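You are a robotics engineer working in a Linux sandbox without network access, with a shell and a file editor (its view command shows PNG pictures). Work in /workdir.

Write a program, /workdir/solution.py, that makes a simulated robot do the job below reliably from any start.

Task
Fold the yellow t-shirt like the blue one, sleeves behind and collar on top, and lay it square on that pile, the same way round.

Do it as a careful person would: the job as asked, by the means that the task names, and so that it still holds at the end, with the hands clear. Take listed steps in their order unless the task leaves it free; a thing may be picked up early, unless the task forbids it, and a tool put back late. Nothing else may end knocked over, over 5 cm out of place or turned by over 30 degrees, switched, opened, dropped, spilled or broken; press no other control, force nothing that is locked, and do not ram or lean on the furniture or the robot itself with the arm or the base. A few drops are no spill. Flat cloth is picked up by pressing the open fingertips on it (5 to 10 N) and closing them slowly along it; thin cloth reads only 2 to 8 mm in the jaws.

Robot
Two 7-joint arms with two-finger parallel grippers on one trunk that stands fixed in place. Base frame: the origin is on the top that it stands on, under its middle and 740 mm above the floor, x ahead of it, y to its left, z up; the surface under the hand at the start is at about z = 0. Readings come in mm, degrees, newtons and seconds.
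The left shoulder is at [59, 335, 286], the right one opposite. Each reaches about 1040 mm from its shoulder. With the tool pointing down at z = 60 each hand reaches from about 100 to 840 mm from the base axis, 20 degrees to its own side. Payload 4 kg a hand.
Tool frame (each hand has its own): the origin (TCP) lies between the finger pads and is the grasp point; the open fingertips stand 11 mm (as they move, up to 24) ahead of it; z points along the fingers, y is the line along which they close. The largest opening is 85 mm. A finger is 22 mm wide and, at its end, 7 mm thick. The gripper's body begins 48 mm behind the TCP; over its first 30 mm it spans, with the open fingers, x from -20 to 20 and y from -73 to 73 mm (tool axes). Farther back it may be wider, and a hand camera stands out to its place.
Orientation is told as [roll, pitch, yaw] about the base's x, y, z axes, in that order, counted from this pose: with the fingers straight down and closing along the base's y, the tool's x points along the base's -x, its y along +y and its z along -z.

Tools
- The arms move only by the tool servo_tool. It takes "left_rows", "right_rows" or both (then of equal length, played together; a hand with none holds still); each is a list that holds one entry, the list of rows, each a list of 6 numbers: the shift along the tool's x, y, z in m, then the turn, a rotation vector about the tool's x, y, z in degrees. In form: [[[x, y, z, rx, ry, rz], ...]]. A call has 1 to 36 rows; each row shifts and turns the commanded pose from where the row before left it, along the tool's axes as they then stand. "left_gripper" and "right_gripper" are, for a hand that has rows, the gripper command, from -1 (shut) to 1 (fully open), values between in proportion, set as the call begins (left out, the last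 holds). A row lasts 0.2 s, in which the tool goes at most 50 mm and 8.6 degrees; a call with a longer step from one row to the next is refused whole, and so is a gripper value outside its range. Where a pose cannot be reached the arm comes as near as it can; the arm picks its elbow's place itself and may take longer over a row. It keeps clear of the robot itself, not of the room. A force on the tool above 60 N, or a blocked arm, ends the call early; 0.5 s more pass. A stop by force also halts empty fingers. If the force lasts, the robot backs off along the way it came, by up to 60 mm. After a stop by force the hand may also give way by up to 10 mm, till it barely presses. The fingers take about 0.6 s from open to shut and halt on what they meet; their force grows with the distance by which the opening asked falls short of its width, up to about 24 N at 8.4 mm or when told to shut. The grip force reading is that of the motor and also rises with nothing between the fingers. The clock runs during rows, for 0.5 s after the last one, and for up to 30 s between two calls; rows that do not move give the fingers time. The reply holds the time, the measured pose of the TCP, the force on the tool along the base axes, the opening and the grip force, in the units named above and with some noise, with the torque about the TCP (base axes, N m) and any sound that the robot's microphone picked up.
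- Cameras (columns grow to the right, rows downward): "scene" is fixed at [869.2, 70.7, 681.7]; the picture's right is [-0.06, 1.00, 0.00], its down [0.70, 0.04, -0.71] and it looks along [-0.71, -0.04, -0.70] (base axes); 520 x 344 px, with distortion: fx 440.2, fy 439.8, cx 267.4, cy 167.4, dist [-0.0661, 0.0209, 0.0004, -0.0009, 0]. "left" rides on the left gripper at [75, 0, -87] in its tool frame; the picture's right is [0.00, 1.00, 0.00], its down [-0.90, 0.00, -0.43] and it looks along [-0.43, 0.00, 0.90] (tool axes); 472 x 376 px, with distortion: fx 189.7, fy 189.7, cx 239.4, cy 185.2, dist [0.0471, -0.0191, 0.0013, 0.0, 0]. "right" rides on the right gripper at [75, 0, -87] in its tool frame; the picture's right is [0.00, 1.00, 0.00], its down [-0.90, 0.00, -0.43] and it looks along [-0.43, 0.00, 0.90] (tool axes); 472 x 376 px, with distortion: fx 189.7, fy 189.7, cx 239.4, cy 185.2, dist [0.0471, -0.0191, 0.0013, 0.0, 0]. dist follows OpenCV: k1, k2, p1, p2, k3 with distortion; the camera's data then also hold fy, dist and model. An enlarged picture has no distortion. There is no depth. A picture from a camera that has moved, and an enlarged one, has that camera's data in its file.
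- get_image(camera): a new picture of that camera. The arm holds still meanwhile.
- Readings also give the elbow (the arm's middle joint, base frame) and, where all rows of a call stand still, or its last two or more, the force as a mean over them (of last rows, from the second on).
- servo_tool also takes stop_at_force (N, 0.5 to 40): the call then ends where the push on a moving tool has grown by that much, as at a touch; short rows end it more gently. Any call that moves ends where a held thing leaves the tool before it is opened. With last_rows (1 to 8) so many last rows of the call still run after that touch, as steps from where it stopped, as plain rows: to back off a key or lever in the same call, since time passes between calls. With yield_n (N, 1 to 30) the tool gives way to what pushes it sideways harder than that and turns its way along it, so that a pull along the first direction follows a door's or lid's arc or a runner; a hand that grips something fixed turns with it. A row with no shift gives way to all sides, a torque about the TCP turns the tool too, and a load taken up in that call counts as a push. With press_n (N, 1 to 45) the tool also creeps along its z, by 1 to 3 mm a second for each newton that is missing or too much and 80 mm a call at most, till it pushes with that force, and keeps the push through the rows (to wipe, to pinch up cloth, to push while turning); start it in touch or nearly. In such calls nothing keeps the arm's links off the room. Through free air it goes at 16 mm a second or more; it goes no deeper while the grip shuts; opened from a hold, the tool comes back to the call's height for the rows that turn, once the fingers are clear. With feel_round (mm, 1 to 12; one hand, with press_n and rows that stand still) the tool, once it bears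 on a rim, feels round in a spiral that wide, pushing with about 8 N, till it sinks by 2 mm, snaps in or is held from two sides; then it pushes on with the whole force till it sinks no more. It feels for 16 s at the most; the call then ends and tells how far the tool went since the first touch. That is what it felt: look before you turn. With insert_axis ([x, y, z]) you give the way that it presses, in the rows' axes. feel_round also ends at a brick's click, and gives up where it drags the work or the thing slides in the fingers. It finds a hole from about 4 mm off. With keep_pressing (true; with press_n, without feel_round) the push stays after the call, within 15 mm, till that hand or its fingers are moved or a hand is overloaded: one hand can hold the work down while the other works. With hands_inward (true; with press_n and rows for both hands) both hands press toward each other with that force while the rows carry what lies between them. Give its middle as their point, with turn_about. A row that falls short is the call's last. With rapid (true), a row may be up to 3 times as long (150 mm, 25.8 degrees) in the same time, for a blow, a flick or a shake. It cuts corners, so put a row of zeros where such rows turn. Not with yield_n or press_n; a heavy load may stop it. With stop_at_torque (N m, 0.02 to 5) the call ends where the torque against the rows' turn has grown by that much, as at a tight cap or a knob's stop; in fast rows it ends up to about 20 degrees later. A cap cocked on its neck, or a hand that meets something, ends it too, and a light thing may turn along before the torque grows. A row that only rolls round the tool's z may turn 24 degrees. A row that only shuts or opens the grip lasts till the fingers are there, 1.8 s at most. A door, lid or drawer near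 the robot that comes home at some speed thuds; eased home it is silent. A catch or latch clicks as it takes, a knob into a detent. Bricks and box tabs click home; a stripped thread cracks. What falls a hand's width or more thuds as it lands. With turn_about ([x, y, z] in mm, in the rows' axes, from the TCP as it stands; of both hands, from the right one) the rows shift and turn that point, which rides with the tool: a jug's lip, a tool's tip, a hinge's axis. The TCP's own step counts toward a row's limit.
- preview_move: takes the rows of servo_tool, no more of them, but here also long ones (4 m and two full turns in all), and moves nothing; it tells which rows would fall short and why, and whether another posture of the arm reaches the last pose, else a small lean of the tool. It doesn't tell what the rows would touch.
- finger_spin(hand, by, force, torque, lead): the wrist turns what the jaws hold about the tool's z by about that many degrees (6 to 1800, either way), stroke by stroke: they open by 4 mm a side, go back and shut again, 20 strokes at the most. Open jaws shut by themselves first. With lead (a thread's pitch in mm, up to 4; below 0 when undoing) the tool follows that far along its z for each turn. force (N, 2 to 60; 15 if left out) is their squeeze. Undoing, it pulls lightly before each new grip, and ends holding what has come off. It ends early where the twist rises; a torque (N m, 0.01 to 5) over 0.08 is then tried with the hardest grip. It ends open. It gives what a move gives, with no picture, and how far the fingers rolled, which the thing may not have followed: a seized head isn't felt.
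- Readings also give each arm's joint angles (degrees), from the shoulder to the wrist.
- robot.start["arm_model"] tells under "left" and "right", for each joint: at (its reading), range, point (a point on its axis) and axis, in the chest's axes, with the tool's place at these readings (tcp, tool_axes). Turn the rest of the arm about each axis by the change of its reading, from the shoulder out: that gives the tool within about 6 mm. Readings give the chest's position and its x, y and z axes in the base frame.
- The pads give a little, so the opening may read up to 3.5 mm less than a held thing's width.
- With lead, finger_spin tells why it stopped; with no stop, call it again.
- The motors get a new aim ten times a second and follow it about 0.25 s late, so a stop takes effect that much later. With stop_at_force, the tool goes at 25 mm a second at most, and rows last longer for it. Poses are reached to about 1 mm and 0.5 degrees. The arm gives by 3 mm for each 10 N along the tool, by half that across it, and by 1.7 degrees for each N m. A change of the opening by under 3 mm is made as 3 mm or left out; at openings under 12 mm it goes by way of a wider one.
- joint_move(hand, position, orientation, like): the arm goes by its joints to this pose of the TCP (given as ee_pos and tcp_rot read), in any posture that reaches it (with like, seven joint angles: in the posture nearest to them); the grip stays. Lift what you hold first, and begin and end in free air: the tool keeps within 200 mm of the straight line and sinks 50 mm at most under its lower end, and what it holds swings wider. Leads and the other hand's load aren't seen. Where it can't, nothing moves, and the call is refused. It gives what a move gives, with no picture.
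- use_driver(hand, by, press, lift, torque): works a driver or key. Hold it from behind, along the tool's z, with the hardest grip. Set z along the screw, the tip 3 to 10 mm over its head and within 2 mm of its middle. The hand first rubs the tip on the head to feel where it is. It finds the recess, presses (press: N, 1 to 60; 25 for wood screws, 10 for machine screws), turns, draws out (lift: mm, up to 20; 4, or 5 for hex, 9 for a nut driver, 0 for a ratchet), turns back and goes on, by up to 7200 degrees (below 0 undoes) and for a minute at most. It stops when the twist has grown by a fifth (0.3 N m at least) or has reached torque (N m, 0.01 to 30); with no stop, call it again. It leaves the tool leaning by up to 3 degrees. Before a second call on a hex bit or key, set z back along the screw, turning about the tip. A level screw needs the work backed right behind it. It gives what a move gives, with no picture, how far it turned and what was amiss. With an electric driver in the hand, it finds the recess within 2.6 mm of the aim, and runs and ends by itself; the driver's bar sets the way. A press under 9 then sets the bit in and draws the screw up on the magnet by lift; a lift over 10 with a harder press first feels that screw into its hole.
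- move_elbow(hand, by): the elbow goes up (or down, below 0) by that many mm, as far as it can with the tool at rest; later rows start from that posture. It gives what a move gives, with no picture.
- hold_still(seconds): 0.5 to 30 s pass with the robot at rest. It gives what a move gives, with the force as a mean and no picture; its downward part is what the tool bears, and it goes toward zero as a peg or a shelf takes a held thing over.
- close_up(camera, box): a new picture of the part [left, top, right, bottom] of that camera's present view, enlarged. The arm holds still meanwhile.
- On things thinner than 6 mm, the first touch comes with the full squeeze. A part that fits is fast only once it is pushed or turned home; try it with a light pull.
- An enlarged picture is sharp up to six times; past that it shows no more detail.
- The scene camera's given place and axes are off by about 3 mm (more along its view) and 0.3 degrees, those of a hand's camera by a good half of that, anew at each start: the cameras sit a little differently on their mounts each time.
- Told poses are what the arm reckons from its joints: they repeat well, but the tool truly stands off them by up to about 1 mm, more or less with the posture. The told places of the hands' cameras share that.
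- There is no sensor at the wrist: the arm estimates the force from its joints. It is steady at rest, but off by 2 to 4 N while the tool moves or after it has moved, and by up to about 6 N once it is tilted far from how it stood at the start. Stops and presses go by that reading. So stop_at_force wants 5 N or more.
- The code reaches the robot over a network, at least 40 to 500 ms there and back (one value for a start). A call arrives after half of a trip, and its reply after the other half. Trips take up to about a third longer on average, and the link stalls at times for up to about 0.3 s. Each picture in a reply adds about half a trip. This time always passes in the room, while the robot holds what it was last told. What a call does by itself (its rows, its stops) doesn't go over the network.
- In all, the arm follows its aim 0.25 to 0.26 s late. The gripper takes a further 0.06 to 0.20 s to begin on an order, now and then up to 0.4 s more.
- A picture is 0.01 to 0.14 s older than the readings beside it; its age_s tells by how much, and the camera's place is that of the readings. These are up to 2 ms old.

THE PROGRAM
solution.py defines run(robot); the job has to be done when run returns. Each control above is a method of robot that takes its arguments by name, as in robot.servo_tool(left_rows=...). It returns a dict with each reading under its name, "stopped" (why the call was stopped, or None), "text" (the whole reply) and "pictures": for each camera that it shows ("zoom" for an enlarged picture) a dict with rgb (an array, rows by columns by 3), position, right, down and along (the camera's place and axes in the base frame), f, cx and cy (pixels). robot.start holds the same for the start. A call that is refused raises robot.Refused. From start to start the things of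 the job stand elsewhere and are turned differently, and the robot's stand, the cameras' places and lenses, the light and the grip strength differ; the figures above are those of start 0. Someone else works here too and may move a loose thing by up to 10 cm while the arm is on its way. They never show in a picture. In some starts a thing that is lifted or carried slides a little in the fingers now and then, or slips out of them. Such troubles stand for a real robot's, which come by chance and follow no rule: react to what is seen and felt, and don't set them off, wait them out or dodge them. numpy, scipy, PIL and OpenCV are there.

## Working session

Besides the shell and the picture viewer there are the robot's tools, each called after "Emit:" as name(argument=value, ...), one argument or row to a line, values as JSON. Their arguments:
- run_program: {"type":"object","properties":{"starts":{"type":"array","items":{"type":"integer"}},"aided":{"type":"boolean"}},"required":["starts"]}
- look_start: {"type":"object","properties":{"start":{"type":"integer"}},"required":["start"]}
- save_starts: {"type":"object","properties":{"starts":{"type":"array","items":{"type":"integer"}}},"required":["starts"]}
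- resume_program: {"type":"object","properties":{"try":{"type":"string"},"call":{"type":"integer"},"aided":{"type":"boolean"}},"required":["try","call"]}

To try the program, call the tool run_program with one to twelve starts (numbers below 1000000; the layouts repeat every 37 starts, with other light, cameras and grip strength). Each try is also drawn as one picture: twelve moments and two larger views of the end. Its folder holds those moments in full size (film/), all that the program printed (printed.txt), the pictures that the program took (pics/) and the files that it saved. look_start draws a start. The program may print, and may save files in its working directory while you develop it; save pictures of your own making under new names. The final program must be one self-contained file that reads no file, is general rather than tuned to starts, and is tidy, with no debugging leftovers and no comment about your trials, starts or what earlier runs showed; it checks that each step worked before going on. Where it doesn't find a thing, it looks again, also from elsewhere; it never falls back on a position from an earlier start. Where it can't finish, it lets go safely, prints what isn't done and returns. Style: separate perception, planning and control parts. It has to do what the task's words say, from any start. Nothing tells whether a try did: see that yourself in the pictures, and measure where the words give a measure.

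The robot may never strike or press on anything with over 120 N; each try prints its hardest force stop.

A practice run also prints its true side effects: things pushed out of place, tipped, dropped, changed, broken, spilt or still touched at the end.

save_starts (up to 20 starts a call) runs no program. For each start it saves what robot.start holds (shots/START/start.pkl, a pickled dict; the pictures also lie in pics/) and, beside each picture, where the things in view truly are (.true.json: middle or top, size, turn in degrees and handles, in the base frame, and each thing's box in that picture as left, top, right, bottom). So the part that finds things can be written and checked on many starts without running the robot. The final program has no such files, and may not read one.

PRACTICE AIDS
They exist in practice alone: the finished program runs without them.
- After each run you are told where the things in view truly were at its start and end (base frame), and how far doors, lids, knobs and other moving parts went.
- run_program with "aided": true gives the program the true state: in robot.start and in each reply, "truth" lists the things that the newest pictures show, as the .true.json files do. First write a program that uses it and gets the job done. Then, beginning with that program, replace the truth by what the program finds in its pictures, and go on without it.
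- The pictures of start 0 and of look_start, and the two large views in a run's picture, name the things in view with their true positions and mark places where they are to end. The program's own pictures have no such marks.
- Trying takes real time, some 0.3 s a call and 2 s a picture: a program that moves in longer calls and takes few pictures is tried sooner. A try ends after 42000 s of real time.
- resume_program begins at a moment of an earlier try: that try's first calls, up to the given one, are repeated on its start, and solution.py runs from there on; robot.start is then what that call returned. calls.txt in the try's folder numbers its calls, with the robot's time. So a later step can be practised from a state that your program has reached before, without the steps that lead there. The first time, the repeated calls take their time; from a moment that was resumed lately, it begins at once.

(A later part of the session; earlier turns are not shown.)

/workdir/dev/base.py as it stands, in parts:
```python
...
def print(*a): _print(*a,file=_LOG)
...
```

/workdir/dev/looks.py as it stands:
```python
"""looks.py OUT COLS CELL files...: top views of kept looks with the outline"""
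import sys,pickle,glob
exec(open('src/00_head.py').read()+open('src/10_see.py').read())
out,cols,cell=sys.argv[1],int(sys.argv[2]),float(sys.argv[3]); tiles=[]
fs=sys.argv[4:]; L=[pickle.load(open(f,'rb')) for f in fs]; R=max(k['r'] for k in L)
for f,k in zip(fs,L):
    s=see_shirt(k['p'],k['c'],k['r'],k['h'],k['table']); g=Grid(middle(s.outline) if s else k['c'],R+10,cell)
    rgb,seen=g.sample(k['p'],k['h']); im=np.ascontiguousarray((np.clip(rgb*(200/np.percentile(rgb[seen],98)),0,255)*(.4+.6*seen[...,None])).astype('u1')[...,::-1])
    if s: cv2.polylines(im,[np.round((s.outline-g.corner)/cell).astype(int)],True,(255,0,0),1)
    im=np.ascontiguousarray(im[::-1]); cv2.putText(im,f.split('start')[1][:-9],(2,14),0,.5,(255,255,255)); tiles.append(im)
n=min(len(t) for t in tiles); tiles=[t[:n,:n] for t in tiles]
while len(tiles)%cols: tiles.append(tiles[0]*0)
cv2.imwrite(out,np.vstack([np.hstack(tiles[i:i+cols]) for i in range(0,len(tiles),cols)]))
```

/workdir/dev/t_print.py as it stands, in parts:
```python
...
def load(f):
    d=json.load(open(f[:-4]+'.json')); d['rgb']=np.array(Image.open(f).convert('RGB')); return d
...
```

View /workdir/tmp/a.png

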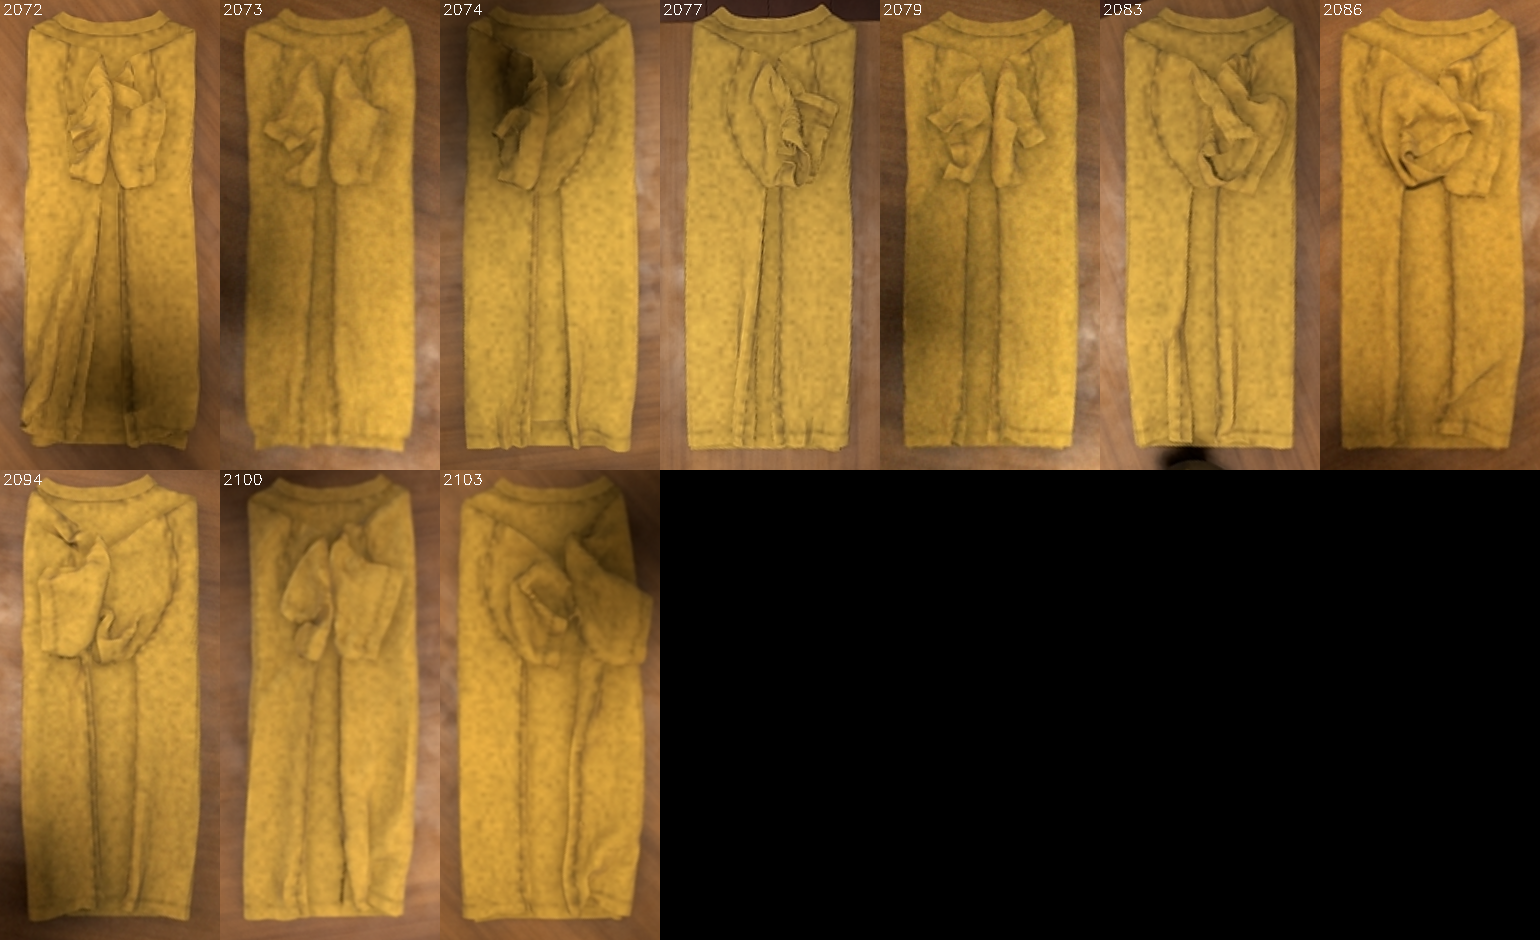

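```bash
cd /workdir && cat runs/022_start2106/log.txt | cut -c1-220 | head -150; ls runs/022_start2106 runs/022_start2106/film
```

```text
# 1 joint 7s t 10.2  l[302, 170, 563] F[-1.4, -1.2, -1.0] w85.1 g0
# 2 joint 7s t 20.3  r[302, -170, 562] F[1.3, 0.2, -1.0] w85.1 g0
# 3 pic left {'top_z': 104.0, 'lies_open': 0.21, 'own_corners': [[323.0, 45.0, 2.0], [296.0, 58.0, 1.0], [241.0, 136.0, 1.0], [290.0, -63.0, 2.0]], 'neck': [244.0, 19.0, 2.0]} None
# 4 pic right {'top_z': 104.0, 'lies_open': 0.21, 'own_corners': [[323.0, 45.0, 2.0], [296.0, 58.0, 1.0], [241.0, 136.0, 1.0], [290.0, -63.0, 2.0]], 'neck': [244.0, 19.0, 2.0]} None
# 5 pic scene {'top_z': 104.0, 'lies_open': 0.21, 'own_corners': [[323.0, 45.0, 2.0], [296.0, 58.0, 1.0], [241.0, 136.0, 1.0], [290.0, -63.0, 2.0]], 'neck': [244.0, 19.0, 2.0]} None
# 6 joint 2s t 24.1  l[250, 352, 399] F[0.9, 0.0, 0.3] w85.1 g0
# 7 joint 3s t 28.6  r[380, -521, 324] F[0.7, 0.4, 0.1] w85.1 g0
# 8 pic left {'top_z': 104.0, 'lies_open': 0.21, 'own_corners': [[323.0, 45.0, 2.0], [296.0, 58.0, 1.0], [241.0, 136.0, 1.0], [290.0, -63.0, 2.0]], 'neck': [244.0, 19.0, 2.0]} ([307.0, 367.0, 31.0], 80.0)
  PILE (308,368,351.1)
  TABLE [[498, 540], [-40, 521], [-40, -409], [498, -419]]
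  FRAMES 26s [('13.1', '(475,-195,160.0)'), ('13.4', '(487,-135,160.0)'), ('14.7', '(225,91,285.0)')]
# 10 joint 8s t 40.0  l[257, 108, 382] F[-0.7, 1.6, 1.3] w85.1 g0
# 11 pic left {'top_z': 104.0, 'lies_open': 0.21, 'own_corners': [[323.0, 45.0, 2.0], [296.0, 58.0, 1.0], [241.0, 136.0, 1.0], [290.0, -63.0, 2.0]], 'neck': [244.0, 19.0, 2.0]} ([307.0, 367.0, 31.0], 80.0)
  SHIRT k01 (29770, True, 229, 0)
  HEM None
== SPREAD [[241.0, 141.0], [360.0, -34.0]] cost 0.3 plan 0.9 (292,87,260.0)
== take cost 0.9 {'left': [237, 147, 3, -56, -10, 14], 'right': [360, -33, 0, -56, -1, 1]}
# 13 joint 2s t 43.7  l[245, 135, 192] F[0.5, -0.8, -1.2] w85.1 g0
# 14 joint 6s t 51.0  r[360, -34, 194] F[0.4, 0.0, -0.5] w85.1 g0
# 15 pic left {'top_z': 104.0, 'lies_open': 0.21, 'own_corners': [[323.0, 45.0, 2.0], [296.0, 58.0, 1.0], [241.0, 136.0, 1.0], [290.0, -63.0, 2.0]], 'neck': [244.0, 19.0, 2.0]} ([307.0, 367.0, 31.0], 80.0)
# 16 pic right {'top_z': 104.0, 'lies_open': 0.21, 'own_corners': [[323.0, 45.0, 2.0], [296.0, 58.0, 1.0], [241.0, 136.0, 1.0], [290.0, -63.0, 2.0]], 'neck': [244.0, 19.0, 2.0]} ([307.0, 367.0, 31.0], 80.0)
# 17 servo 1s t 52.9  l[241, 142, 57] F[0.5, 0.3, -2.6] w34.0 g0 r[360, -33, 54] F[-0.5, 0.9, 0.1] w34.5 g0
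# 18 servo 20s t 54.1  l[241, 142, 29] F[-0.3, 0.6, 7.4] w34.0 g0 r[360, -33, 25] F[0.4, -0.7, 2.1] w34.7 g0
# 19 servo 82s t 56.1  l[240, 141, 30] F[-1.9, 0.3, 6.1] w3.2 g43 r[360, -32, 26] F[-0.4, 0.0, 4.4] w3.2 g42
# 20 servo 151s t 59.4  l[162, 118, 404] F[2.3, 0.1, -0.4] w3.2 g42 r[430, 68, 404] F[0.6, -0.2, -0.7] w3.2 g43
# 21 servo 129s t 63.9 STOP stopped in row 3 (right hand): the force on the tool changed l[97, 129, 352] F[3.5, -0.2, -0.7] w3.2 g42 r[496, 57, 351] F[-3.1, 1.3, -0.9] w3.2 g43
# 22 servo 54s t 66.7  l[50, -153, 31] F[3.1, 1.1, 2.2] w3.2 g43 r[440, -224, 32] F[-1.4, 1.0, -0.3] w3.2 g42
# 23 servo 26s t 69.5  l[51, -154, 200] F[0.3, -0.3, 0.4] w28.3 g0 r[442, -224, 202] F[0.3, 0.0, 0.1] w28.3 g0
# 24 joint 3s t 73.8  l[147, 172, 556] F[0.6, -0.1, -0.9] w28.3 g0
# 25 joint 3s t 77.8  r[380, -520, 324] F[1.6, 0.0, -0.9] w28.3 g0
# 26 pic left {'top_z': 27.0, 'lies_open': 0.62, 'own_corners': [[447.0, 16.0, 2.0], [171.0, 57.0, 4.0], [43.0, -124.0, 2.0], [485.0, -199.0, 1.0]], 'neck': [273.0, -73.0, 3.0]} None
  SHIRT k02 (89126, True, 753, 283)
  HEM [[460.0, 14.0], [166.0, 61.0]]
== HEMLAY 2s up True cost 22.7 plan 3.0 (251,206,275.0) rest None
== take cost 3.0 {'left': [453, 11, 0, -189, 0, 0], 'right': [164, 57, 3, -9, -18, 3]}
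# 28 joint 4s t 84.6  l[380, 520, 324] F[-0.2, -0.2, -0.3] w28.3 g0
# 29 joint 4s t 90.1  l[453, 11, 194] F[0.9, 0.2, -0.1] w28.3 g0
# 30 joint 5s t 97.7  r[179, 54, 193] F[0.1, 0.7, -0.9] w28.3 g0
# 31 pic left {'top_z': 27.0, 'lies_open': 0.62, 'own_corners': [[447.0, 16.0, 2.0], [171.0, 57.0, 4.0], [43.0, -124.0, 2.0], [485.0, -199.0, 1.0]], 'neck': [273.0, -73.0, 3.0]} ([307.0, 367.0, 31.0], 80.0)
# 32 pic right {'top_z': 27.0, 'lies_open': 0.62, 'own_corners': [[447.0, 16.0, 2.0], [171.0, 57.0, 4.0], [43.0, -124.0, 2.0], [485.0, -199.0, 1.0]], 'neck': [273.0, -73.0, 3.0]} ([307.0, 367.0, 31.0], 80.0)
# 33 servo 1s t 99.3  l[453, 11, 54] F[0.3, 0.7, -1.2] w34.5 g0 r[170, 56, 56] F[0.3, 1.1, 0.8] w34.5 g0
# 34 servo 11s t 100.5  l[453, 11, 25] F[1.2, -0.4, 3.3] w34.5 g1 r[171, 56, 27] F[0.5, 0.2, 3.3] w34.5 g1
# 35 servo 42s t 102.5  l[453, 10, 26] F[0.4, 0.6, 3.4] w2.3 g42 r[171, 56, 28] F[0.3, 0.4, 4.1] w2.8 g43
# 36 servo 105s t 109.6  l[439, -218, 33] F[-1.9, -0.1, -1.1] w2.3 g42 r[146, -241, 33] F[0.7, 2.0, 0.4] w2.8 g42
# 37 servo 27s t 111.8  l[440, -249, 203] F[0.1, -0.6, 0.7] w27.6 g0 r[151, -275, 200] F[1.0, 1.4, 0.5] w27.6 g0
# 38 joint 31s t 116.5  l[381, 520, 324] F[1.6, -1.2, -1.1] w27.6 g0
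# 39 joint 18s t 119.7  r[137, -206, 556] F[0.3, -0.5, -1.0] w27.6 g0
# 40 pic right {'top_z': 26.0, 'lies_open': 0.96, 'own_corners': [[421.0, -231.0, 8.0], [147.0, -265.0, 10.0], [34.0, 49.0, 1.0], [484.0, 88.0, 3.0]], 'neck': [243.0, 175.0, 2.0]} ([307.0, 367.0, 31.0], 80.0)
  SHIRT k03 (142871, False, 0, 1176)
# 42 joint 31s t 125.6  l[133, 203, 550] F[0.9, -0.2, -1.1] w27.6 g0
# 43 joint 28s t 130.3  r[380, -519, 324] F[1.0, -0.8, 0.4] w27.6 g0
# 44 pic left {'top_z': 26.0, 'lies_open': 0.96, 'own_corners': [[421.0, -231.0, 8.0], [147.0, -265.0, 10.0], [34.0, 49.0, 1.0], [484.0, 88.0, 3.0]], 'neck': [243.0, 175.0, 2.0]} None
  SHIRT k04 (141297, True, 0, 1221)
  MATCH (249,179,274.8) 6.0 15.7 [188. 194.]
  flaw 0.60
  HEM [[142.0, -268.0], [436.0, -235.0]]
== HEMLAY 1s up False cost 23.0 plan 3.2 (251,206,275.0) rest None
== take cost 3.2 {'right': [140, -264, 6, 6, -34, -4], 'left': [429, -232, 0, 6, 0, 0]}
# 46 joint 38s t 137.3  l[429, -233, 194] F[-0.2, 0.5, 0.0] w27.6 g0
# 47 joint 21s t 141.2  r[155, -263, 193] F[0.2, 0.2, -1.0] w27.6 g0
# 48 pic right {'top_z': 26.0, 'lies_open': 0.96, 'own_corners': [[421.0, -231.0, 8.0], [147.0, -265.0, 10.0], [34.0, 49.0, 1.0], [484.0, 88.0, 3.0]], 'neck': [243.0, 175.0, 2.0]} None
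# 49 pic left {'top_z': 26.0, 'lies_open': 0.96, 'own_corners': [[421.0, -231.0, 8.0], [147.0, -265.0, 10.0], [34.0, 49.0, 1.0], [484.0, 88.0, 3.0]], 'neck': [243.0, 175.0, 2.0]} None
# 50 servo 8s t 142.9  l[430, -231, 54] F[-0.5, -1.3, -1.1] w34.5 g0 r[153, -263, 55] F[0.3, 0.3, -0.4] w33.6 g0
# 51 servo 8s t 143.9  l[430, -232, 25] F[0.2, -0.6, 3.3] w34.7 g1 r[153, -262, 27] F[1.5, 1.6, 4.8] w34.0 g0
# 52 servo 28s t 146.4  l[430, -232, 26] F[0.1, -1.5, 3.4] w2.1 g43 r[153, -262, 27] F[1.5, 2.6, 5.1] w2.3 g42
# 53 servo 69s t 153.4  l[438, -217, 32] F[-0.8, -1.4, -0.3] w2.1 g44 r[148, -242, 34] F[0.4, 1.3, 0.5] w2.3 g43
# 54 servo 15s t 156.6  l[440, -248, 201] F[0.0, 0.0, -0.4] w28.1 g0 r[151, -275, 201] F[0.4, 0.6, -0.9] w28.3 g0
# 55 joint 4s t 162.6  l[380, 520, 323] F[-0.3, -1.2, -1.1] w28.1 g0
# 56 joint 2s t 165.8  r[137, -207, 557] F[-0.7, 0.4, -0.2] w28.3 g0
# 57 pic right {'top_z': 24.0, 'lies_open': 0.94, 'own_corners': [[427.0, -230.0, 7.0], [141.0, -259.0, 5.0], [110.0, 59.0, 1.0], [463.0, 92.0, 1.0]], 'neck': [232.0, 184.0, 2.0]} ([307.0, 367.0, 31.0], 80.0)
  SHIRT k05 (142458, True, 0, 1083)
  MATCH (235,188,276.6) 5.4 49.7 [-238.  102.]
  flaw 0.78
  HEM [[137.0, -260.0], [437.0, -230.0]]
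== HEMLAY 2s up False cost 22.8 plan 3.1 (251,206,275.0) rest None
== take cost 3.1 {'right': [135, -256, 6, 6, -34, -3], 'left': [430, -227, 0, -174, 0, 0]}
# 59 joint 4s t 172.5  l[430, -227, 193] F[-0.9, 0.5, -0.7] w28.1 g0
# 60 joint 2s t 175.7  r[150, -255, 193] F[1.1, 0.9, -0.6] w28.3 g0
# 61 pic right {'top_z': 24.0, 'lies_open': 0.94, 'own_corners': [[427.0, -230.0, 7.0], [141.0, -259.0, 5.0], [110.0, 59.0, 1.0], [463.0, 92.0, 1.0]], 'neck': [232.0, 184.0, 2.0]} None
# 62 pic left {'top_z': 24.0, 'lies_open': 0.94, 'own_corners': [[427.0, -230.0, 7.0], [141.0, -259.0, 5.0], [110.0, 59.0, 1.0], [463.0, 92.0, 1.0]], 'neck': [232.0, 184.0, 2.0]} None
# 63 servo 1s t 178.0  l[430, -226, 55] F[0.6, 0.3, 0.6] w34.0 g0 r[148, -256, 55] F[0.0, 0.6, 0.4] w34.5 g0
# 64 servo 4s t 179.2  l[430, -227, 25] F[-0.8, -1.6, 0.8] w34.5 g0 r[148, -256, 27] F[1.1, 0.3, 5.1] w34.5 g0
# 65 servo 21s t 181.2  l[430, -227, 26] F[-0.8, 0.5, 2.3] w2.3 g43 r[148, -255, 27] F[1.1, 2.7, 6.1] w2.8 g43
# 66 servo 80s t 188.4  l[438, -217, 34] F[0.1, -0.3, 0.0] w2.3 g43 r[148, -242, 34] F[0.9, 0.4, 0.0] w2.8 g43
# 67 servo 13s t 191.5  l[440, -249, 202] F[0.1, -0.5, 0.9] w28.3 g0 r[152, -275, 201] F[0.8, 0.0, -1.0] w27.6 g0
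# 68 joint 4s t 197.0  l[381, 520, 324] F[1.1, -1.3, -0.8] w28.3 g0
# 69 joint 2s t 200.2  r[137, -206, 557] F[-0.2, -1.1, 0.0] w27.6 g0
# 70 pic right {'top_z': 30.0, 'lies_open': 0.93, 'own_corners': [[430.0, -240.0, 5.0], [143.0, -262.0, 5.0], [115.0, 58.0, 1.0], [441.0, 74.0, 1.0]], 'neck': [245.0, 179.0, 2.0]} ([307.0, 367.0, 31.0], 80.0)
  SHIRT k06 (141125, False, 0, 986)
# 72 joint 3s t 205.3  l[150, 170, 551] F[1.0, -1.0, -1.7] w28.3 g0
# 73 joint 3s t 210.7  r[380, -520, 324] F[0.7, 0.5, 0.0] w27.6 g0
# 74 pic left {'top_z': 30.0, 'lies_open': 0.93, 'own_corners': [[430.0, -240.0, 5.0], [143.0, -262.0, 5.0], [115.0, 58.0, 1.0], [441.0, 74.0, 1.0]], 'neck': [245.0, 179.0, 2.0]} None
  SHIRT k07 (138352, True, 0, 975)
  MATCH (248,186,275.4) 5.9 51.4 [-238.  102.]
  flaw 0.80
  HEM [[139.0, -259.0], [436.0, -234.0]]
== HEMLAY 2s up False cost 22.8 plan 3.1 (251,206,275.0) rest None
== take cost 3.1 {'right': [138, -255, 6, 5, -34, -3], 'left': [430, -230, 0, -175, 0, 0]}
# 76 joint 4s t 217.7  l[380, 520, 324] F[0.2, -1.8, -0.7] w28.3 g0
# 77 joint 2s t 220.9  r[152, -254, 194] F[0.4, 0.6, -0.5] w27.6 g0
# 78 joint 4s t 226.4  l[431, -230, 195] F[0.9, -0.4, -2.3] w28.3 g0
# 79 pic right {'top_z': 30.0, 'lies_open': 0.93, 'own_corners': [[430.0, -240.0, 5.0], [143.0, -262.0, 5.0], [115.0, 58.0, 1.0], [441.0, 74.0, 1.0]], 'neck': [245.0, 179.0, 2.0]} None
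# 80 pic left {'top_z': 30.0, 'lies_open': 0.93, 'own_corners': [[430.0, -240.0, 5.0], [143.0, -262.0, 5.0], [115.0, 58.0, 1.0], [441.0, 74.0, 1.0]], 'neck': [245.0, 179.0, 2.0]} None
# 81 servo 1s t 228.7  l[428, -231, 53] F[-0.5, -0.2, -0.6] w34.5 g0 r[150, -254, 55] F[1.4, 0.7, -0.5] w33.6 g0
# 82 servo 4s t 229.8  l[428, -232, 25] F[-0.1, -0.3, 2.4] w34.5 g0 r[150, -254, 27] F[0.4, 0.5, 6.3] w33.6 g1
# 83 servo 31s t 231.8  l[429, -232, 26] F[0.2, -1.1, 4.8] w2.8 g43 r[150, -254, 28] F[1.2, 2.5, 6.4] w2.8 g43
# 84 servo 89s t 238.9  l[437, -218, 32] F[-0.5, -0.7, 0.0] w2.8 g42 r[146, -242, 33] F[2.1, 0.4, -0.6] w2.8 g42
# 85 servo 17s t 242.0  l[439, -249, 200] F[0.2, -1.3, -0.2] w28.1 g0 r[152, -274, 200] F[1.3, -0.4, -1.0] w27.6 g0
# 86 joint 4s t 247.6  l[380, 520, 324] F[-0.1, -1.1, -0.2] w28.1 g0
# 87 joint 2s t 250.8  r[137, -205, 556] F[-1.0, -0.2, -0.3] w27.6 g0
# 88 pic right {'top_z': 30.0, 'lies_open': 0.93, 'own_corners': [[433.0, -240.0, 7.0], [144.0, -259.0, 4.0], [115.0, 58.0, 1.0], [427.0, 78.0, 1.0]], 'neck': [248.0, 178.0, 2.0]} ([307.0, 367.0, 31.0], 80.0)
  SHIRT k08 (141384, False, 0, 973)
# 90 joint 4s t 256.0  l[150, 169, 554] F[-1.5, -0.7, 0.1] w28.1 g0
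# 91 joint 3s t 260.6  r[380, -520, 324] F[0.9, -0.2, 0.1] w27.6 g0
# 92 pic left {'top_z': 30.0, 'lies_open': 0.93, 'own_corners': [[433.0, -240.0, 7.0], [144.0, -259.0, 4.0], [115.0, 58.0, 1.0], [427.0, 78.0, 1.0]], 'neck': [248.0, 178.0, 2.0]} None
  SHIRT k09 (138859, True, 0, 984)
  MATCH (249,185,275.5) 5.3 50.1 [-238.  102.]
  flaw 0.78
== SPREAD [[430.0, -224.0], [153.0, -248.0]] cost 0.8 plan 1.7 (292,87,260.0)
== take cost 1.7 {'right': [423, -225, 3, 5, -18, -2], 'left': [146, -249, 3, 5, -18, -2]}
# 94 joint 4s t 266.9  l[160, -248, 192] F[-0.1, 0.0, -0.2] w28.1 g0
# 95 joint 3s t 271.5  r[437, -224, 193] F[-0.2, 1.0, -0.5] w27.6 g0
# 96 pic right {'top_z': 30.0, 'lies_open': 0.93, 'own_corners': [[433.0, -240.0, 7.0], [144.0, -259.0, 4.0], [115.0, 58.0, 1.0], [427.0, 78.0, 1.0]], 'neck': [248.0, 178.0, 2.0]} None
# 97 pic left {'top_z': 30.0, 'lies_open': 0.93, 'own_corners': [[433.0, -240.0, 7.0], [144.0, -259.0, 4.0], [115.0, 58.0, 1.0], [427.0, 78.0, 1.0]], 'neck': [248.0, 178.0, 2.0]} None
# 98 servo 1s t 273.1  l[154, -248, 56] F[0.7, 0.9, 1.8] w34.0 g0 r[430, -223, 56] F[0.9, 0.7, -0.6] w33.6 g0
# 99 servo 5s t 274.3  l[154, -249, 27] F[-0.1, -2.5, 1.4] w34.0 g0 r[430, -223, 27] F[-0.2, -0.1, 3.7] w33.6 g0
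# 100 servo 33s t 277.1  l[154, -249, 28] F[-0.5, -0.3, 2.6] w3.2 g43 r[430, -223, 28] F[0.7, 0.3, 3.8] w3.2 g43
# 101 servo 64s t 280.9  l[161, 118, 403] F[-1.0, -1.8, 0.1] w3.2 g43 r[435, 63, 404] F[0.6, 0.6, 0.0] w3.2 g42
# 102 servo 52s t 282.8 STOP stopped in row 1 (left hand): the force on the tool changed  l[145, 120, 388] F[4.9, -1.0, -1.4] w3.2 g43 r[449, 62, 390] F[-3.2, 1.0, -1.4] w3.2 g43
# 103 servo 82s t 285.8  l[93, -162, 33] F[2.1, -0.3, -0.9] w3.2 g43 r[394, -216, 32] F[-1.4, 0.7, -0.7] w2.8 g42
# 104 servo 35s t 288.6  l[94, -163, 203] F[-1.1, 0.2, -0.5] w28.1 g0 r[393, -215, 201] F[0.4, 0.0, -0.2] w28.1 g0
# 105 joint 6s t 294.5  l[148, 171, 556] F[0.1, 1.1, 1.7] w28.1 g0
# 106 joint 4s t 299.2  r[380, -520, 323] F[0.9, 0.7, -1.3] w28.1 g0
# 107 pic left {'top_z': 30.0, 'lies_open': 0.79, 'own_corners': [[404.0, -230.0, 4.0], [129.0, -199.0, 8.0], [138.0, 97.0, 1.0], [469.0, 60.0, 1.0]], 'neck': [276.0, 74.0, 2.0]} None
  SHIRT k10 (116534, True, 0, 303)
  HEM [[128.0, -208.0], [422.0, -220.0]]
== HEMLAY 2s up False cost 23.0 plan 3.2 (251,206,275.0) rest None
== take cost 3.2 {'right': [128, -204, 5, -2, -32, 1], 'left': [417, -216, 0, -182, 0, 0]}
# 109 joint 5s t 306.1  l[380, 520, 324] F[-1.2, 0.0, 0.1] w28.1 g0
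# 110 joint 4s t 310.1  r[142, -204, 192] F[1.1, 0.6, -1.3] w28.1 g0
# 111 joint 4s t 315.0  l[416, -216, 193] F[2.1, -0.2, -0.3] w28.1 g0
# 112 pic right {'top_z': 30.0, 'lies_open': 0.79, 'own_corners': [[404.0, -230.0, 4.0], [129.0, -199.0, 8.0], [138.0, 97.0, 1.0], [469.0, 60.0, 1.0]], 'neck': [276.0, 74.0, 2.0]} None
# 113 pic left {'top_z': 30.0, 'lies_open': 0.79, 'own_corners': [[404.0, -230.0, 4.0], [129.0, -199.0, 8.0], [138.0, 97.0, 1.0], [469.0, 60.0, 1.0]], 'neck': [276.0, 74.0, 2.0]} None
# 114 servo 2s t 317.6  l[416, -215, 54] F[0.0, -0.1, 1.0] w34.0 g0 r[142, -205, 56] F[1.2, -0.5, -1.6] w34.0 g0
# 115 servo 15s t 318.8  l[416, -215, 25] F[0.9, 0.1, 2.7] w34.5 g0 r[141, -205, 28] F[1.8, 0.2, 6.1] w34.0 g0
# 116 servo 66s t 321.6  l[417, -215, 26] F[-0.5, -1.0, 4.3] w2.8 g42 r[140, -205, 28] F[1.5, 1.4, 5.6] w2.1 g43
# 117 servo 160s t 328.9  l[437, -217, 33] F[-0.6, -1.5, -1.3] w2.8 g43 r[148, -242, 34] F[1.3, 0.7, -0.4] w2.1 g43
# 118 servo 38s t 332.0  l[440, -249, 202] F[-0.3, 0.1, 1.1] w28.1 g0 r[152, -276, 201] F[0.0, 0.5, -1.4] w28.1 g0
# 119 joint 5s t 337.5  l[381, 520, 324] F[0.3, 1.0, -0.2] w28.1 g0
# 120 joint 3s t 341.0  r[138, -206, 557] F[-0.1, 0.1, -0.1] w28.1 g0
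runs/022_start2106:
calls.txt
film
film.png
k01_look.pkl
k02_look.pkl
k03_look.pkl
k04_look.pkl
k05_look.pkl
k06_look.pkl
k07_look.pkl
k08_look.pkl
k09_look.pkl
k10_look.pkl
log.txt
pics
printed.txt
solution.py

runs/022_start2106/film:
00_0s.png
01_21s.png
02_51s.png
03_69s.png
04_90s.png
05_117s.png
06_137s.png
07_166s.png
08_200s.png
09_239s.png
10_289s.png
11_341s.png
```

```bash
cd /workdir && grep -v " pic " runs/022_start2087/log.txt | grep -v " joint " | cut -c1-260 | head -70; cat runs/022_start2087/printed.txt; python3 dev/looks.py tmp/b.png 4 2.2 runs/022_start2087/k0[1-8]_look.pkl
```

```text
  PILE (501,46,314.0)
  TABLE [[856, 84], [358, 600], [-40, 600], [-40, -600], [172, -600]]
  FRAMES 19s [('8.3', '(395,-383,125.0)'), ('15.6', '(362,450,245.0)'), ('16.8', '(415,-357,120.0)')]
  SHIRT k01 (30648, True, 209, 0)
  HEM None
== SPREAD [[353.0, -112.0], [267.0, -309.0]] cost 1.9 plan 2.2 (210,-270,55.0)
== take cost 2.2 {'left': [353, -112, 0, -114, 0, -1], 'right': [264, -315, 3, -114, -8, -18]}
# 18 servo 10s t 54.8  l[353, -111, 54] F[-0.4, 0.1, -1.0] w34.0 g0 r[267, -309, 56] F[0.6, 1.2, 2.5] w33.7 g0
# 19 servo 27s t 56.1  l[353, -112, 29] F[-0.6, 0.9, 7.7] w34.3 g1 r[267, -308, 27] F[3.2, 1.1, 8.2] w33.7 g0
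# 20 servo 306s t 62.7  l[352, -114, 29] F[-1.2, 0.3, 8.2] w4.8 g29 r[267, -309, 28] F[2.0, 2.2, 10.4] w4.4 g4
# 21 servo 138s t 68.2  l[93, -194, 405] F[-0.4, 0.9, -0.5] w4.4 g29 r[314, -351, 404] F[0.7, 0.2, 0.5] w4.4 g3
# 22 servo 132s t 72.8  l[42, -160, 357] F[1.3, -1.1, -0.9] w4.4 g29 r[364, -386, 357] F[-0.1, 0.8, 1.2] w4.4 g4
# 23 servo 120s t 76.0  l[206, 75, 34] F[-0.1, -2.5, 2.5] w4.4 g29 r[537, -157, 32] F[0.1, 1.7, 2.3] w4.4 g4
# 24 servo 24s t 78.9  l[208, 74, 203] F[-0.4, 0.7, 0.8] w28.4 g0 r[536, -157, 202] F[1.1, 0.5, 1.3] w28.4 g0
  SHIRT k02 (84559, True, 0, 947)
  HEM [[108.0, -91.0], [314.0, -299.0]]
== HEMLAY 0s up False cost 16.3 plan 5.6 (395,-383,125.0) rest None
== take cost 5.6 {'left': [115, -92, 0, -45, 0, 0], 'right': [307, -287, 3, 135, -13, 13]}
# 33 servo 1s t 101.4  l[116, -92, 55] F[1.6, 0.0, 0.8] w34.3 g0 r[312, -293, 56] F[0.6, -0.5, 1.3] w34.3 g0
# 34 servo 7s t 102.5  l[116, -92, 25] F[0.2, -0.3, 3.8] w34.3 g0 r[312, -292, 27] F[2.4, 0.5, 7.8] w34.3 g0
# 35 servo 29s t 104.8  l[116, -92, 26] F[1.2, 1.2, 4.7] w3.2 g29 r[312, -293, 27] F[2.6, 1.2, 7.6] w1.5 g29
# 36 servo 75s t 111.7  l[370, -85, 239] F[-0.2, -0.3, 0.4] w3.2 g30 r[126, -261, 244] F[1.1, 0.7, 1.9] w1.5 g29 row 28 (row 28: the arm would meet the robot's body; short by 8.0 mm and 0.0 degrees)
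# 37 servo 81s t 119.2  l[114, -93, 39] F[1.3, 0.5, 0.1] w3.2 g28 r[312, -293, 40] F[0.5, 1.2, 3.3] w1.5 g28
# 38 servo 19s t 120.7  l[115, -93, 59] F[1.0, 0.4, -1.1] w28.1 g0 r[312, -293, 61] F[1.0, 1.4, 3.1] w27.5 g0
# 39 servo 10s t 122.0  l[115, -92, 204] F[-0.2, 1.5, -0.1] w28.1 g0
# 40 servo 1s t 123.4  r[312, -292, 202] F[0.7, 2.1, 2.1] w27.5 g0
  SHIRT k03 (74796, True, 0, 584)
  HEM None
== SPREAD [[86.0, -22.0], [287.0, -291.0]] cost 0.8 plan 0.8 (210,-270,55.0)
== take cost 0.8 {'left': [86, -22, 0, -53, 0, 0], 'right': [283, -285, 3, -53, -10, 13]}
# 49 servo 2s t 147.4  l[86, -22, 54] F[-0.9, -0.5, -0.3] w34.0 g0 r[287, -289, 55] F[1.8, 0.8, 2.9] w33.7 g0
# 50 servo 9s t 148.6  l[86, -22, 27] F[-0.2, 0.8, 7.1] w34.3 g1 r[287, -290, 25] F[-0.5, 0.5, 1.1] w33.7 g0
# 51 servo 106s t 155.1  l[86, -22, 28] F[3.1, 1.6, 9.4] w3.6 g28 r[288, -290, 26] F[0.5, 0.6, 1.0] w5.3 g3
# 52 servo 54s t 159.6  l[68, -180, 404] F[0.4, 0.0, 0.3] w3.2 g29 r[344, -373, 403] F[1.1, 0.0, 1.6] w5.3 g4
# 53 servo 57s t 163.0  l[41, -162, 367] F[0.9, -1.5, 1.5] w3.2 g29 r[371, -392, 366] F[0.4, 1.3, 2.3] w5.3 g3
# 54 servo 43s t 166.0  l[205, 75, 33] F[1.9, -0.9, 0.1] w3.2 g29 r[536, -155, 32] F[0.9, 0.5, 2.4] w5.3 g3
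# 55 servo 19s t 168.9  l[205, 74, 202] F[1.2, 0.3, -0.1] w28.4 g0 r[535, -156, 201] F[-0.9, 0.5, 2.6] w28.4 g0
  SHIRT k04 (95089, True, 0, 357)
  HEM None
== SPREAD [[187.0, 71.0], [314.0, -330.0]] cost 0.9 plan 1.0 (210,-270,55.0)
== take cost 1.0 {'left': [185, 77, 3, -72, -5, 17], 'right': [312, -326, 2, -72, -3, 10]}
# 64 servo 3s t 192.6  l[187, 70, 56] F[1.0, -0.6, 0.3] w34.3 g0 r[313, -330, 55] F[-0.5, -0.1, 1.5] w34.3 g0
# 65 servo 9s t 194.1  l[188, 70, 28] F[0.2, 1.5, 6.0] w34.3 g0 r[314, -330, 25] F[1.5, 2.2, 3.7] w34.3 g0
# 66 servo 40s t 196.2  l[187, 69, 29] F[0.3, 0.0, 10.6] w5.6 g29 r[314, -330, 26] F[0.7, 1.6, 2.2] w4.1 g29
# 67 servo 151s t 201.1  l[60, -167, 405] F[0.2, -0.3, 0.1] w4.8 g29 r[361, -385, 404] F[0.2, 2.7, 1.7] w4.1 g29
# 68 servo 118s t 205.2  l[28, -149, 337] F[2.4, -0.4, 0.8] w4.8 g28 r[393, -407, 336] F[-0.1, 1.6, 1.8] w4.1 g29
# 69 servo 94s t 208.1  l[190, 86, 33] F[1.6, -2.5, 3.5] w4.8 g29 r[559, -172, 32] F[-3.1, 0.4, 2.8] w4.1 g30
# 70 servo 40s t 210.9  l[191, 86, 201] F[0.2, -2.0, -0.2] w28.1 g0 r[559, -173, 202] F[1.8, 0.2, 1.2] w28.1 g0
  SHIRT k05 (101253, True, 0, 1346)
  HEM [[65.0, -163.0], [329.0, -343.0]]
== HEMLAY 1s up False cost 16.6 plan 5.8 (395,-383,125.0) rest None
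== take cost 5.8 {'left': [72, -163, 0, -34, 0, 0], 'right': [320, -332, 3, 146, -15, 10]}
# 79 servo 1s t 234.6  l[71, -163, 54] F[1.1, 0.1, -0.2] w34.0 g0 r[326, -335, 56] F[2.7, 1.3, 2.1] w34.0 g0
# 80 servo 13s t 235.9  l[71, -162, 25] F[1.4, 1.1, 2.2] w34.0 g0 r[325, -336, 26] F[0.5, 0.0, 4.8] w34.0 g0
# 81 servo 53s t 238.0  l[71, -163, 26] F[1.3, 1.0, 4.7] w1.5 g28 r[326, -335, 27] F[0.1, 1.7, 5.2] w1.5 g29
# 82 servo 151s t 245.4  l[369, -85, 238] F[-0.9, 1.2, 0.9] w1.5 g28 r[131, -269, 251] F[3.5, 0.8, 4.0] w1.5 g28 row 30 (row 30: the arm would meet the robot's body; short by 19.0 mm and 1.0 degrees)
# 83 servo 168s t 254.2  l[73, -163, 38] F[-1.0, -0.2, 0.5] w1.5 g29 r[327, -336, 41] F[1.8, 2.3, 2.9] w1.5 g29
# 84 servo 34s t 256.4  l[73, -163, 58] F[-1.1, 0.6, 0.1] w27.5 g0 r[326, -337, 61] F[4.3, 1.4, 3.5] w27.5 g0
# 85 servo 4s t 257.8  l[72, -163, 203] F[0.4, -1.1, -0.7] w27.5 g0
# 86 servo 1s t 259.1  r[327, -336, 203] F[2.4, 2.3, -0.5] w27.5 g0
  SHIRT k06 (75544, True, 0, 82)
  HEM [[63.0, -174.0], [324.0, -354.0]]
== HEMLAY 1s up False cost 16.6 plan 5.8 (395,-383,125.0) rest None
== take cost 5.8 {'left': [70, -174, 0, -35, 0, 0], 'right': [315, -343, 3, 145, -15, 10]}
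# 95 servo 8s t 287.0  l[69, -174, 54] F[-0.7, 0.7, 0.8] w33.7 g0 r[320, -347, 56] F[0.6, 1.8, 3.1] w33.7 g0
# 96 servo 12s t 288.1  l[69, -175, 26] F[-1.1, 0.4, 5.2] w34.0 g0 r[320, -348, 26] F[-0.1, 1.6, 2.7] w33.7 g0
# 97 servo 40s t 290.3  l[70, -175, 27] F[0.7, 1.1, 5.7] w1.5 g29 r[321, -348, 26] F[-0.1, 1.9, 2.7] w2.0 g29
# 98 servo 137s t 299.6  l[349, -56, 196] F[0.3, -0.6, 0.1] w1.5 g29 r[122, -255, 238] F[1.2, -0.1, 0.7] w2.0 g29 row 31 (row 31: the arm would meet the robot's body; short by 53.0 mm and 3.0 degrees)
# 99 servo 107s t 307.8  l[70, -174, 39] F[0.3, 0.9, 1.4] w1.5 g29 r[320, -349, 41] F[0.8, 1.4, 2.4] w2.0 g29
# 100 servo 27s t 310.1  l[70, -173, 58] F[-0.6, -0.5, -0.6] w27.5 g0 r[321, -349, 61] F[1.0, 0.7, 2.7] w28.1 g0
A move was broken off: fell short
A move was broken off: fell short
A move was broken off: fell short
dev limit
```

View /workdir/tmp/b.png

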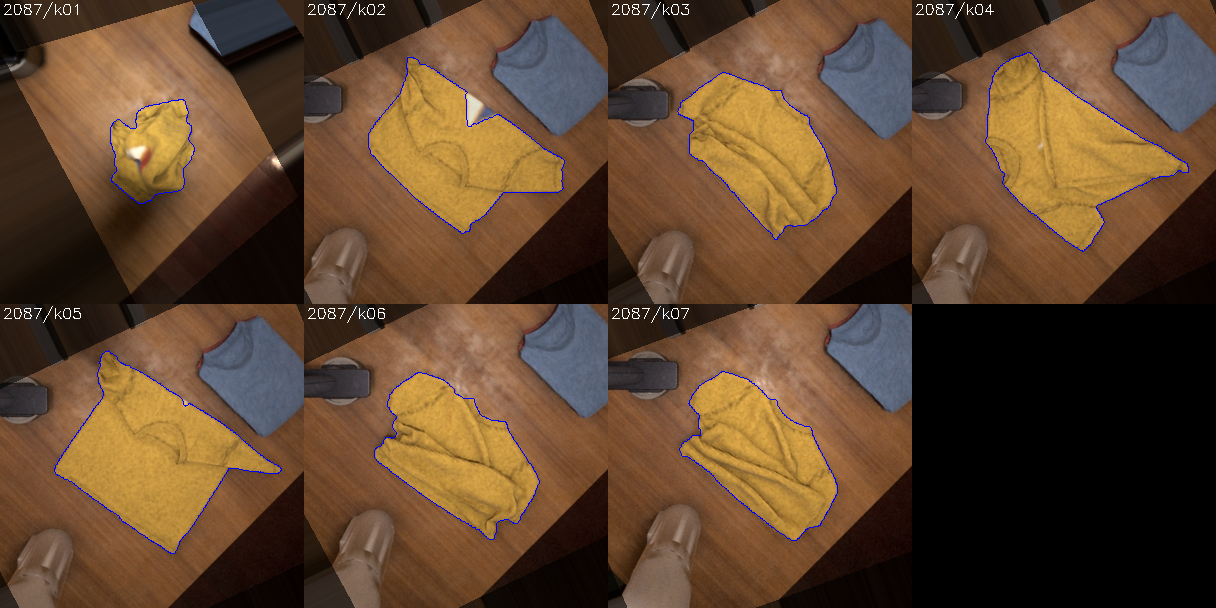

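```bash
cd /workdir && grep -v " pic " runs/022_start2103/log.txt | grep -v " joint " | cut -c1-200 | tail -32; grep -v " pic " runs/022_start2073/log.txt | grep -v " joint " | cut -c1-200 | tail -24; grep -h "blue" -A12 runs/022_start2103/printed.txt | head -5; python3 - <<'E'
import pickle,glob
k=pickle.load(open(sorted(glob.glob('/workdir/runs/022_start2103/k*_look.pkl'))[-1],'rb'))
for t in k['truth']: print(t)
E
```

```text
  FOLDED (277,-102,95.6) [179. 218.] flaw 0.78 rel [ -0.5 124.4]
== take cost 1.4 {'left': [332, 0, 3, 6, -10, -1], 'right': [203, -12, 3, 6, 10, 1]}
# 93 servo 5s t 265.2  l[337, 1, 56] F[-0.9, -1.7, -0.6] w40.6 g0 r[199, -13, 56] F[0.6, 0.0, -2.0] w39.8 g0
# 94 servo 22s t 266.5  l[336, 1, 30] F[-2.9, -0.8, 10.0] w41.0 g1 r[199, -12, 30] F[-0.3, 1.8, 7.9] w40.2 g1
# 95 servo 63s t 268.7  l[338, -1, 33] F[-2.1, -2.3, 10.7] w4.3 g40 r[200, -13, 32] F[-0.2, -0.6, 8.0] w6.2 g41
# 96 servo 298s t 276.0  l[646, 40, 82] F[-4.0, -2.9, 2.1] w3.5 g40 r[537, -46, 77] F[-0.2, 1.6, -0.3] w5.5 g40
# 97 servo 77s t 279.0  l[670, 18, 251] F[-1.2, -0.8, 0.5] w27.7 g0 r[548, -78, 248] F[0.4, 0.2, -1.2] w27.7 g0
  SHIRT k08 (41943, True, 596, 0)
  FOLDED (547,89,303.0) [193. 233.] flaw 1.06 rel [14.3 -2.1]
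  PILE None
  PILE None
  SHIRT k09 (53764, True, 794, 0)
  HEM None
== PULL [508.0, 167.0] cost 0.0 plan 0.0 (396,-12,215.0)
== take cost 0.0 {'left': [508, 167, 45, 27, 0, 0]}
# 115 servo 1s t 312.3  l[509, 168, 100] F[-2.6, -0.7, 0.6] w33.5 g0
# 116 servo 25s t 314.2  l[508, 168, 69] F[-0.7, -0.9, 0.5] w33.5 g0
# 117 servo 70s t 317.2  l[508, 168, 70] F[-0.9, 0.9, -0.4] w0.0 g33
# 118 servo 31s t 318.6  l[508, 167, 76] F[-1.5, 0.5, -0.1] w33.9 g0
# 119 servo 5s t 319.5  l[508, 168, 99] F[-2.0, -2.3, 0.2] w33.9 g0
# 120 servo 16s t 321.7  l[508, 168, 68] F[-1.4, 0.9, 2.1] w33.9 g0
# 121 servo 80s t 324.5  l[508, 167, 69] F[-0.8, -1.3, 0.6] w0.8 g40
# 122 servo 34s t 325.9  l[508, 168, 74] F[-0.8, -0.1, -0.5] w33.9 g0
# 123 servo 17s t 327.3  l[508, 168, 239] F[-2.1, 0.6, 1.4] w33.9 g0
  SHIRT k10 (53002, True, 823, 0)
  HEM None
== PULL [536.0, 180.0] cost 0.0 plan 0.0 (396,-12,215.0)
== take cost 0.0 {'left': [536, 180, 45, 6, 0, 0]}
# 129 servo 1s t 335.9  l[536, 180, 100] F[-2.4, 0.3, -0.2] w33.9 g0
# 130 servo 26s t 337.9  l[537, 180, 70] F[-1.0, -0.7, 2.2] w33.9 g0
# 131 servo 70s t 340.7  l[536, 180, 70] F[-1.5, -0.5, 0.5] w1.6 g40
END real 2304 s
  HEM None
== PULL [507.0, 139.0] cost 0.0 plan 0.0 (210,-18,305.0)
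== take cost 0.0 {'left': [507, 139, 45, 18, 0, 0]}
# 112 servo 1s t 273.3  l[507, 139, 100] F[0.3, -0.8, 0.1] w34.5 g0
# 113 servo 29s t 275.3  l[507, 139, 69] F[0.7, -0.4, 1.3] w34.5 g0
# 114 servo 53s t 277.1  l[507, 139, 69] F[0.5, 0.5, -0.5] w0.0 g32
# 115 servo 26s t 278.3  l[506, 139, 76] F[0.5, -0.5, -2.1] w33.9 g0
# 116 servo 5s t 279.1  l[507, 139, 99] F[0.4, -0.9, -2.0] w33.9 g0
# 117 servo 18s t 280.9  l[507, 140, 68] F[0.7, 1.2, 2.8] w33.9 g1
# 118 servo 219s t 287.9  l[507, 139, 68] F[1.0, -1.9, 1.1] w2.1 g39
# 119 servo 134s t 294.3  l[373, -246, 33] F[-0.1, -0.6, -0.9] w2.1 g38
# 120 servo 29s t 297.1  l[372, -247, 201] F[-0.3, -0.3, 1.1] w27.9 g0
  SHIRT k09 (50081, True, 0, 0)
  HEM None
== SPREAD [[226.0, 39.0], [373.0, -229.0]] cost 0.8 plan 0.7 (210,-270,55.0)
== take cost 0.7 {'left': [226, 39, 0, -61, 0, 0], 'right': [373, -229, 0, -61, 0, 0]}
# 129 servo 18s t 320.5  l[226, 38, 54] F[0.6, -0.1, 1.0] w33.9 g0 r[372, -230, 54] F[1.0, -0.1, 0.6] w33.6 g0
# 130 servo 20s t 321.5  l[226, 38, 26] F[-1.5, 1.5, 10.6] w34.8 g2 r[372, -230, 25] F[-0.2, -1.4, 6.0] w33.9 g0
# 131 servo 67s t 324.3  l[226, 37, 26] F[-0.9, -0.1, 7.6] w2.7 g38 r[373, -229, 27] F[0.2, -0.1, 6.5] w3.3 g39
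# 132 servo 85s t 328.6  l[81, -187, 406] F[0.1, -1.1, -0.6] w2.7 g39 r[331, -363, 405] F[1.1, 0.2, -0.2] w3.3 g39
# 133 servo 47s t 331.4 STOP stopped in row 2 (left hand): the force on the tool changed  l[57, -169, 374] F[2.1, -3.0, -0.4] w2.7 g40 r[357, -382, 374] F[-1.8, 2.2, 0.4] w3.3 g39
# 134 servo 52s t 334.2  l[225, 61, 34] F[0.4, -3.6, 0.0] w2.7 g39 r[518, -145, 32] F[-0.5, 0.8, 0.5] w3.3 g39
# 135 servo 26s t 336.9  l[225, 60, 202] F[0.4, -1.2, 0.1] w27.6 g0 r[517, -145, 201] F[0.1, 0.1, 0.7] w27.9 g0
END real 2527 s
{'name': 'yellow t-shirt', 'centre': [549.0, 75.0, 54.0], 'corners': [[529.0, -47.0, 53.0], [676.0, 67.0, 55.0], [555.0, 230.0, 45.0], [414.0, 141.0, 47.0]], 'top_z': 87.0, 'own_corners': [[489.0, 98.0, 44.0], [584.0, 199.0, 28.0], [537.0, 95.0, 56.0], [448.0, 46.0, 56.0]], 'lies_open': 0.31, 'neck': [469.0, 183.0, 39.0]}
{'name': 'folded blue t-shirt', 'centre': [534.0, 82.0, 31.0], 'size': [189.0, 229.0, 21.0], 'yaw': 34.0, 'tilt': 0, 'foot_top_z': [21.0, 42.0]}
{'name': 'folded red t-shirt', 'centre': [537.0, 97.0, 10.0], 'size': [189.0, 229.0, 21.0], 'yaw': 31.0, 'tilt': 0, 'foot_top_z': [-2.0, 22.0]}
```

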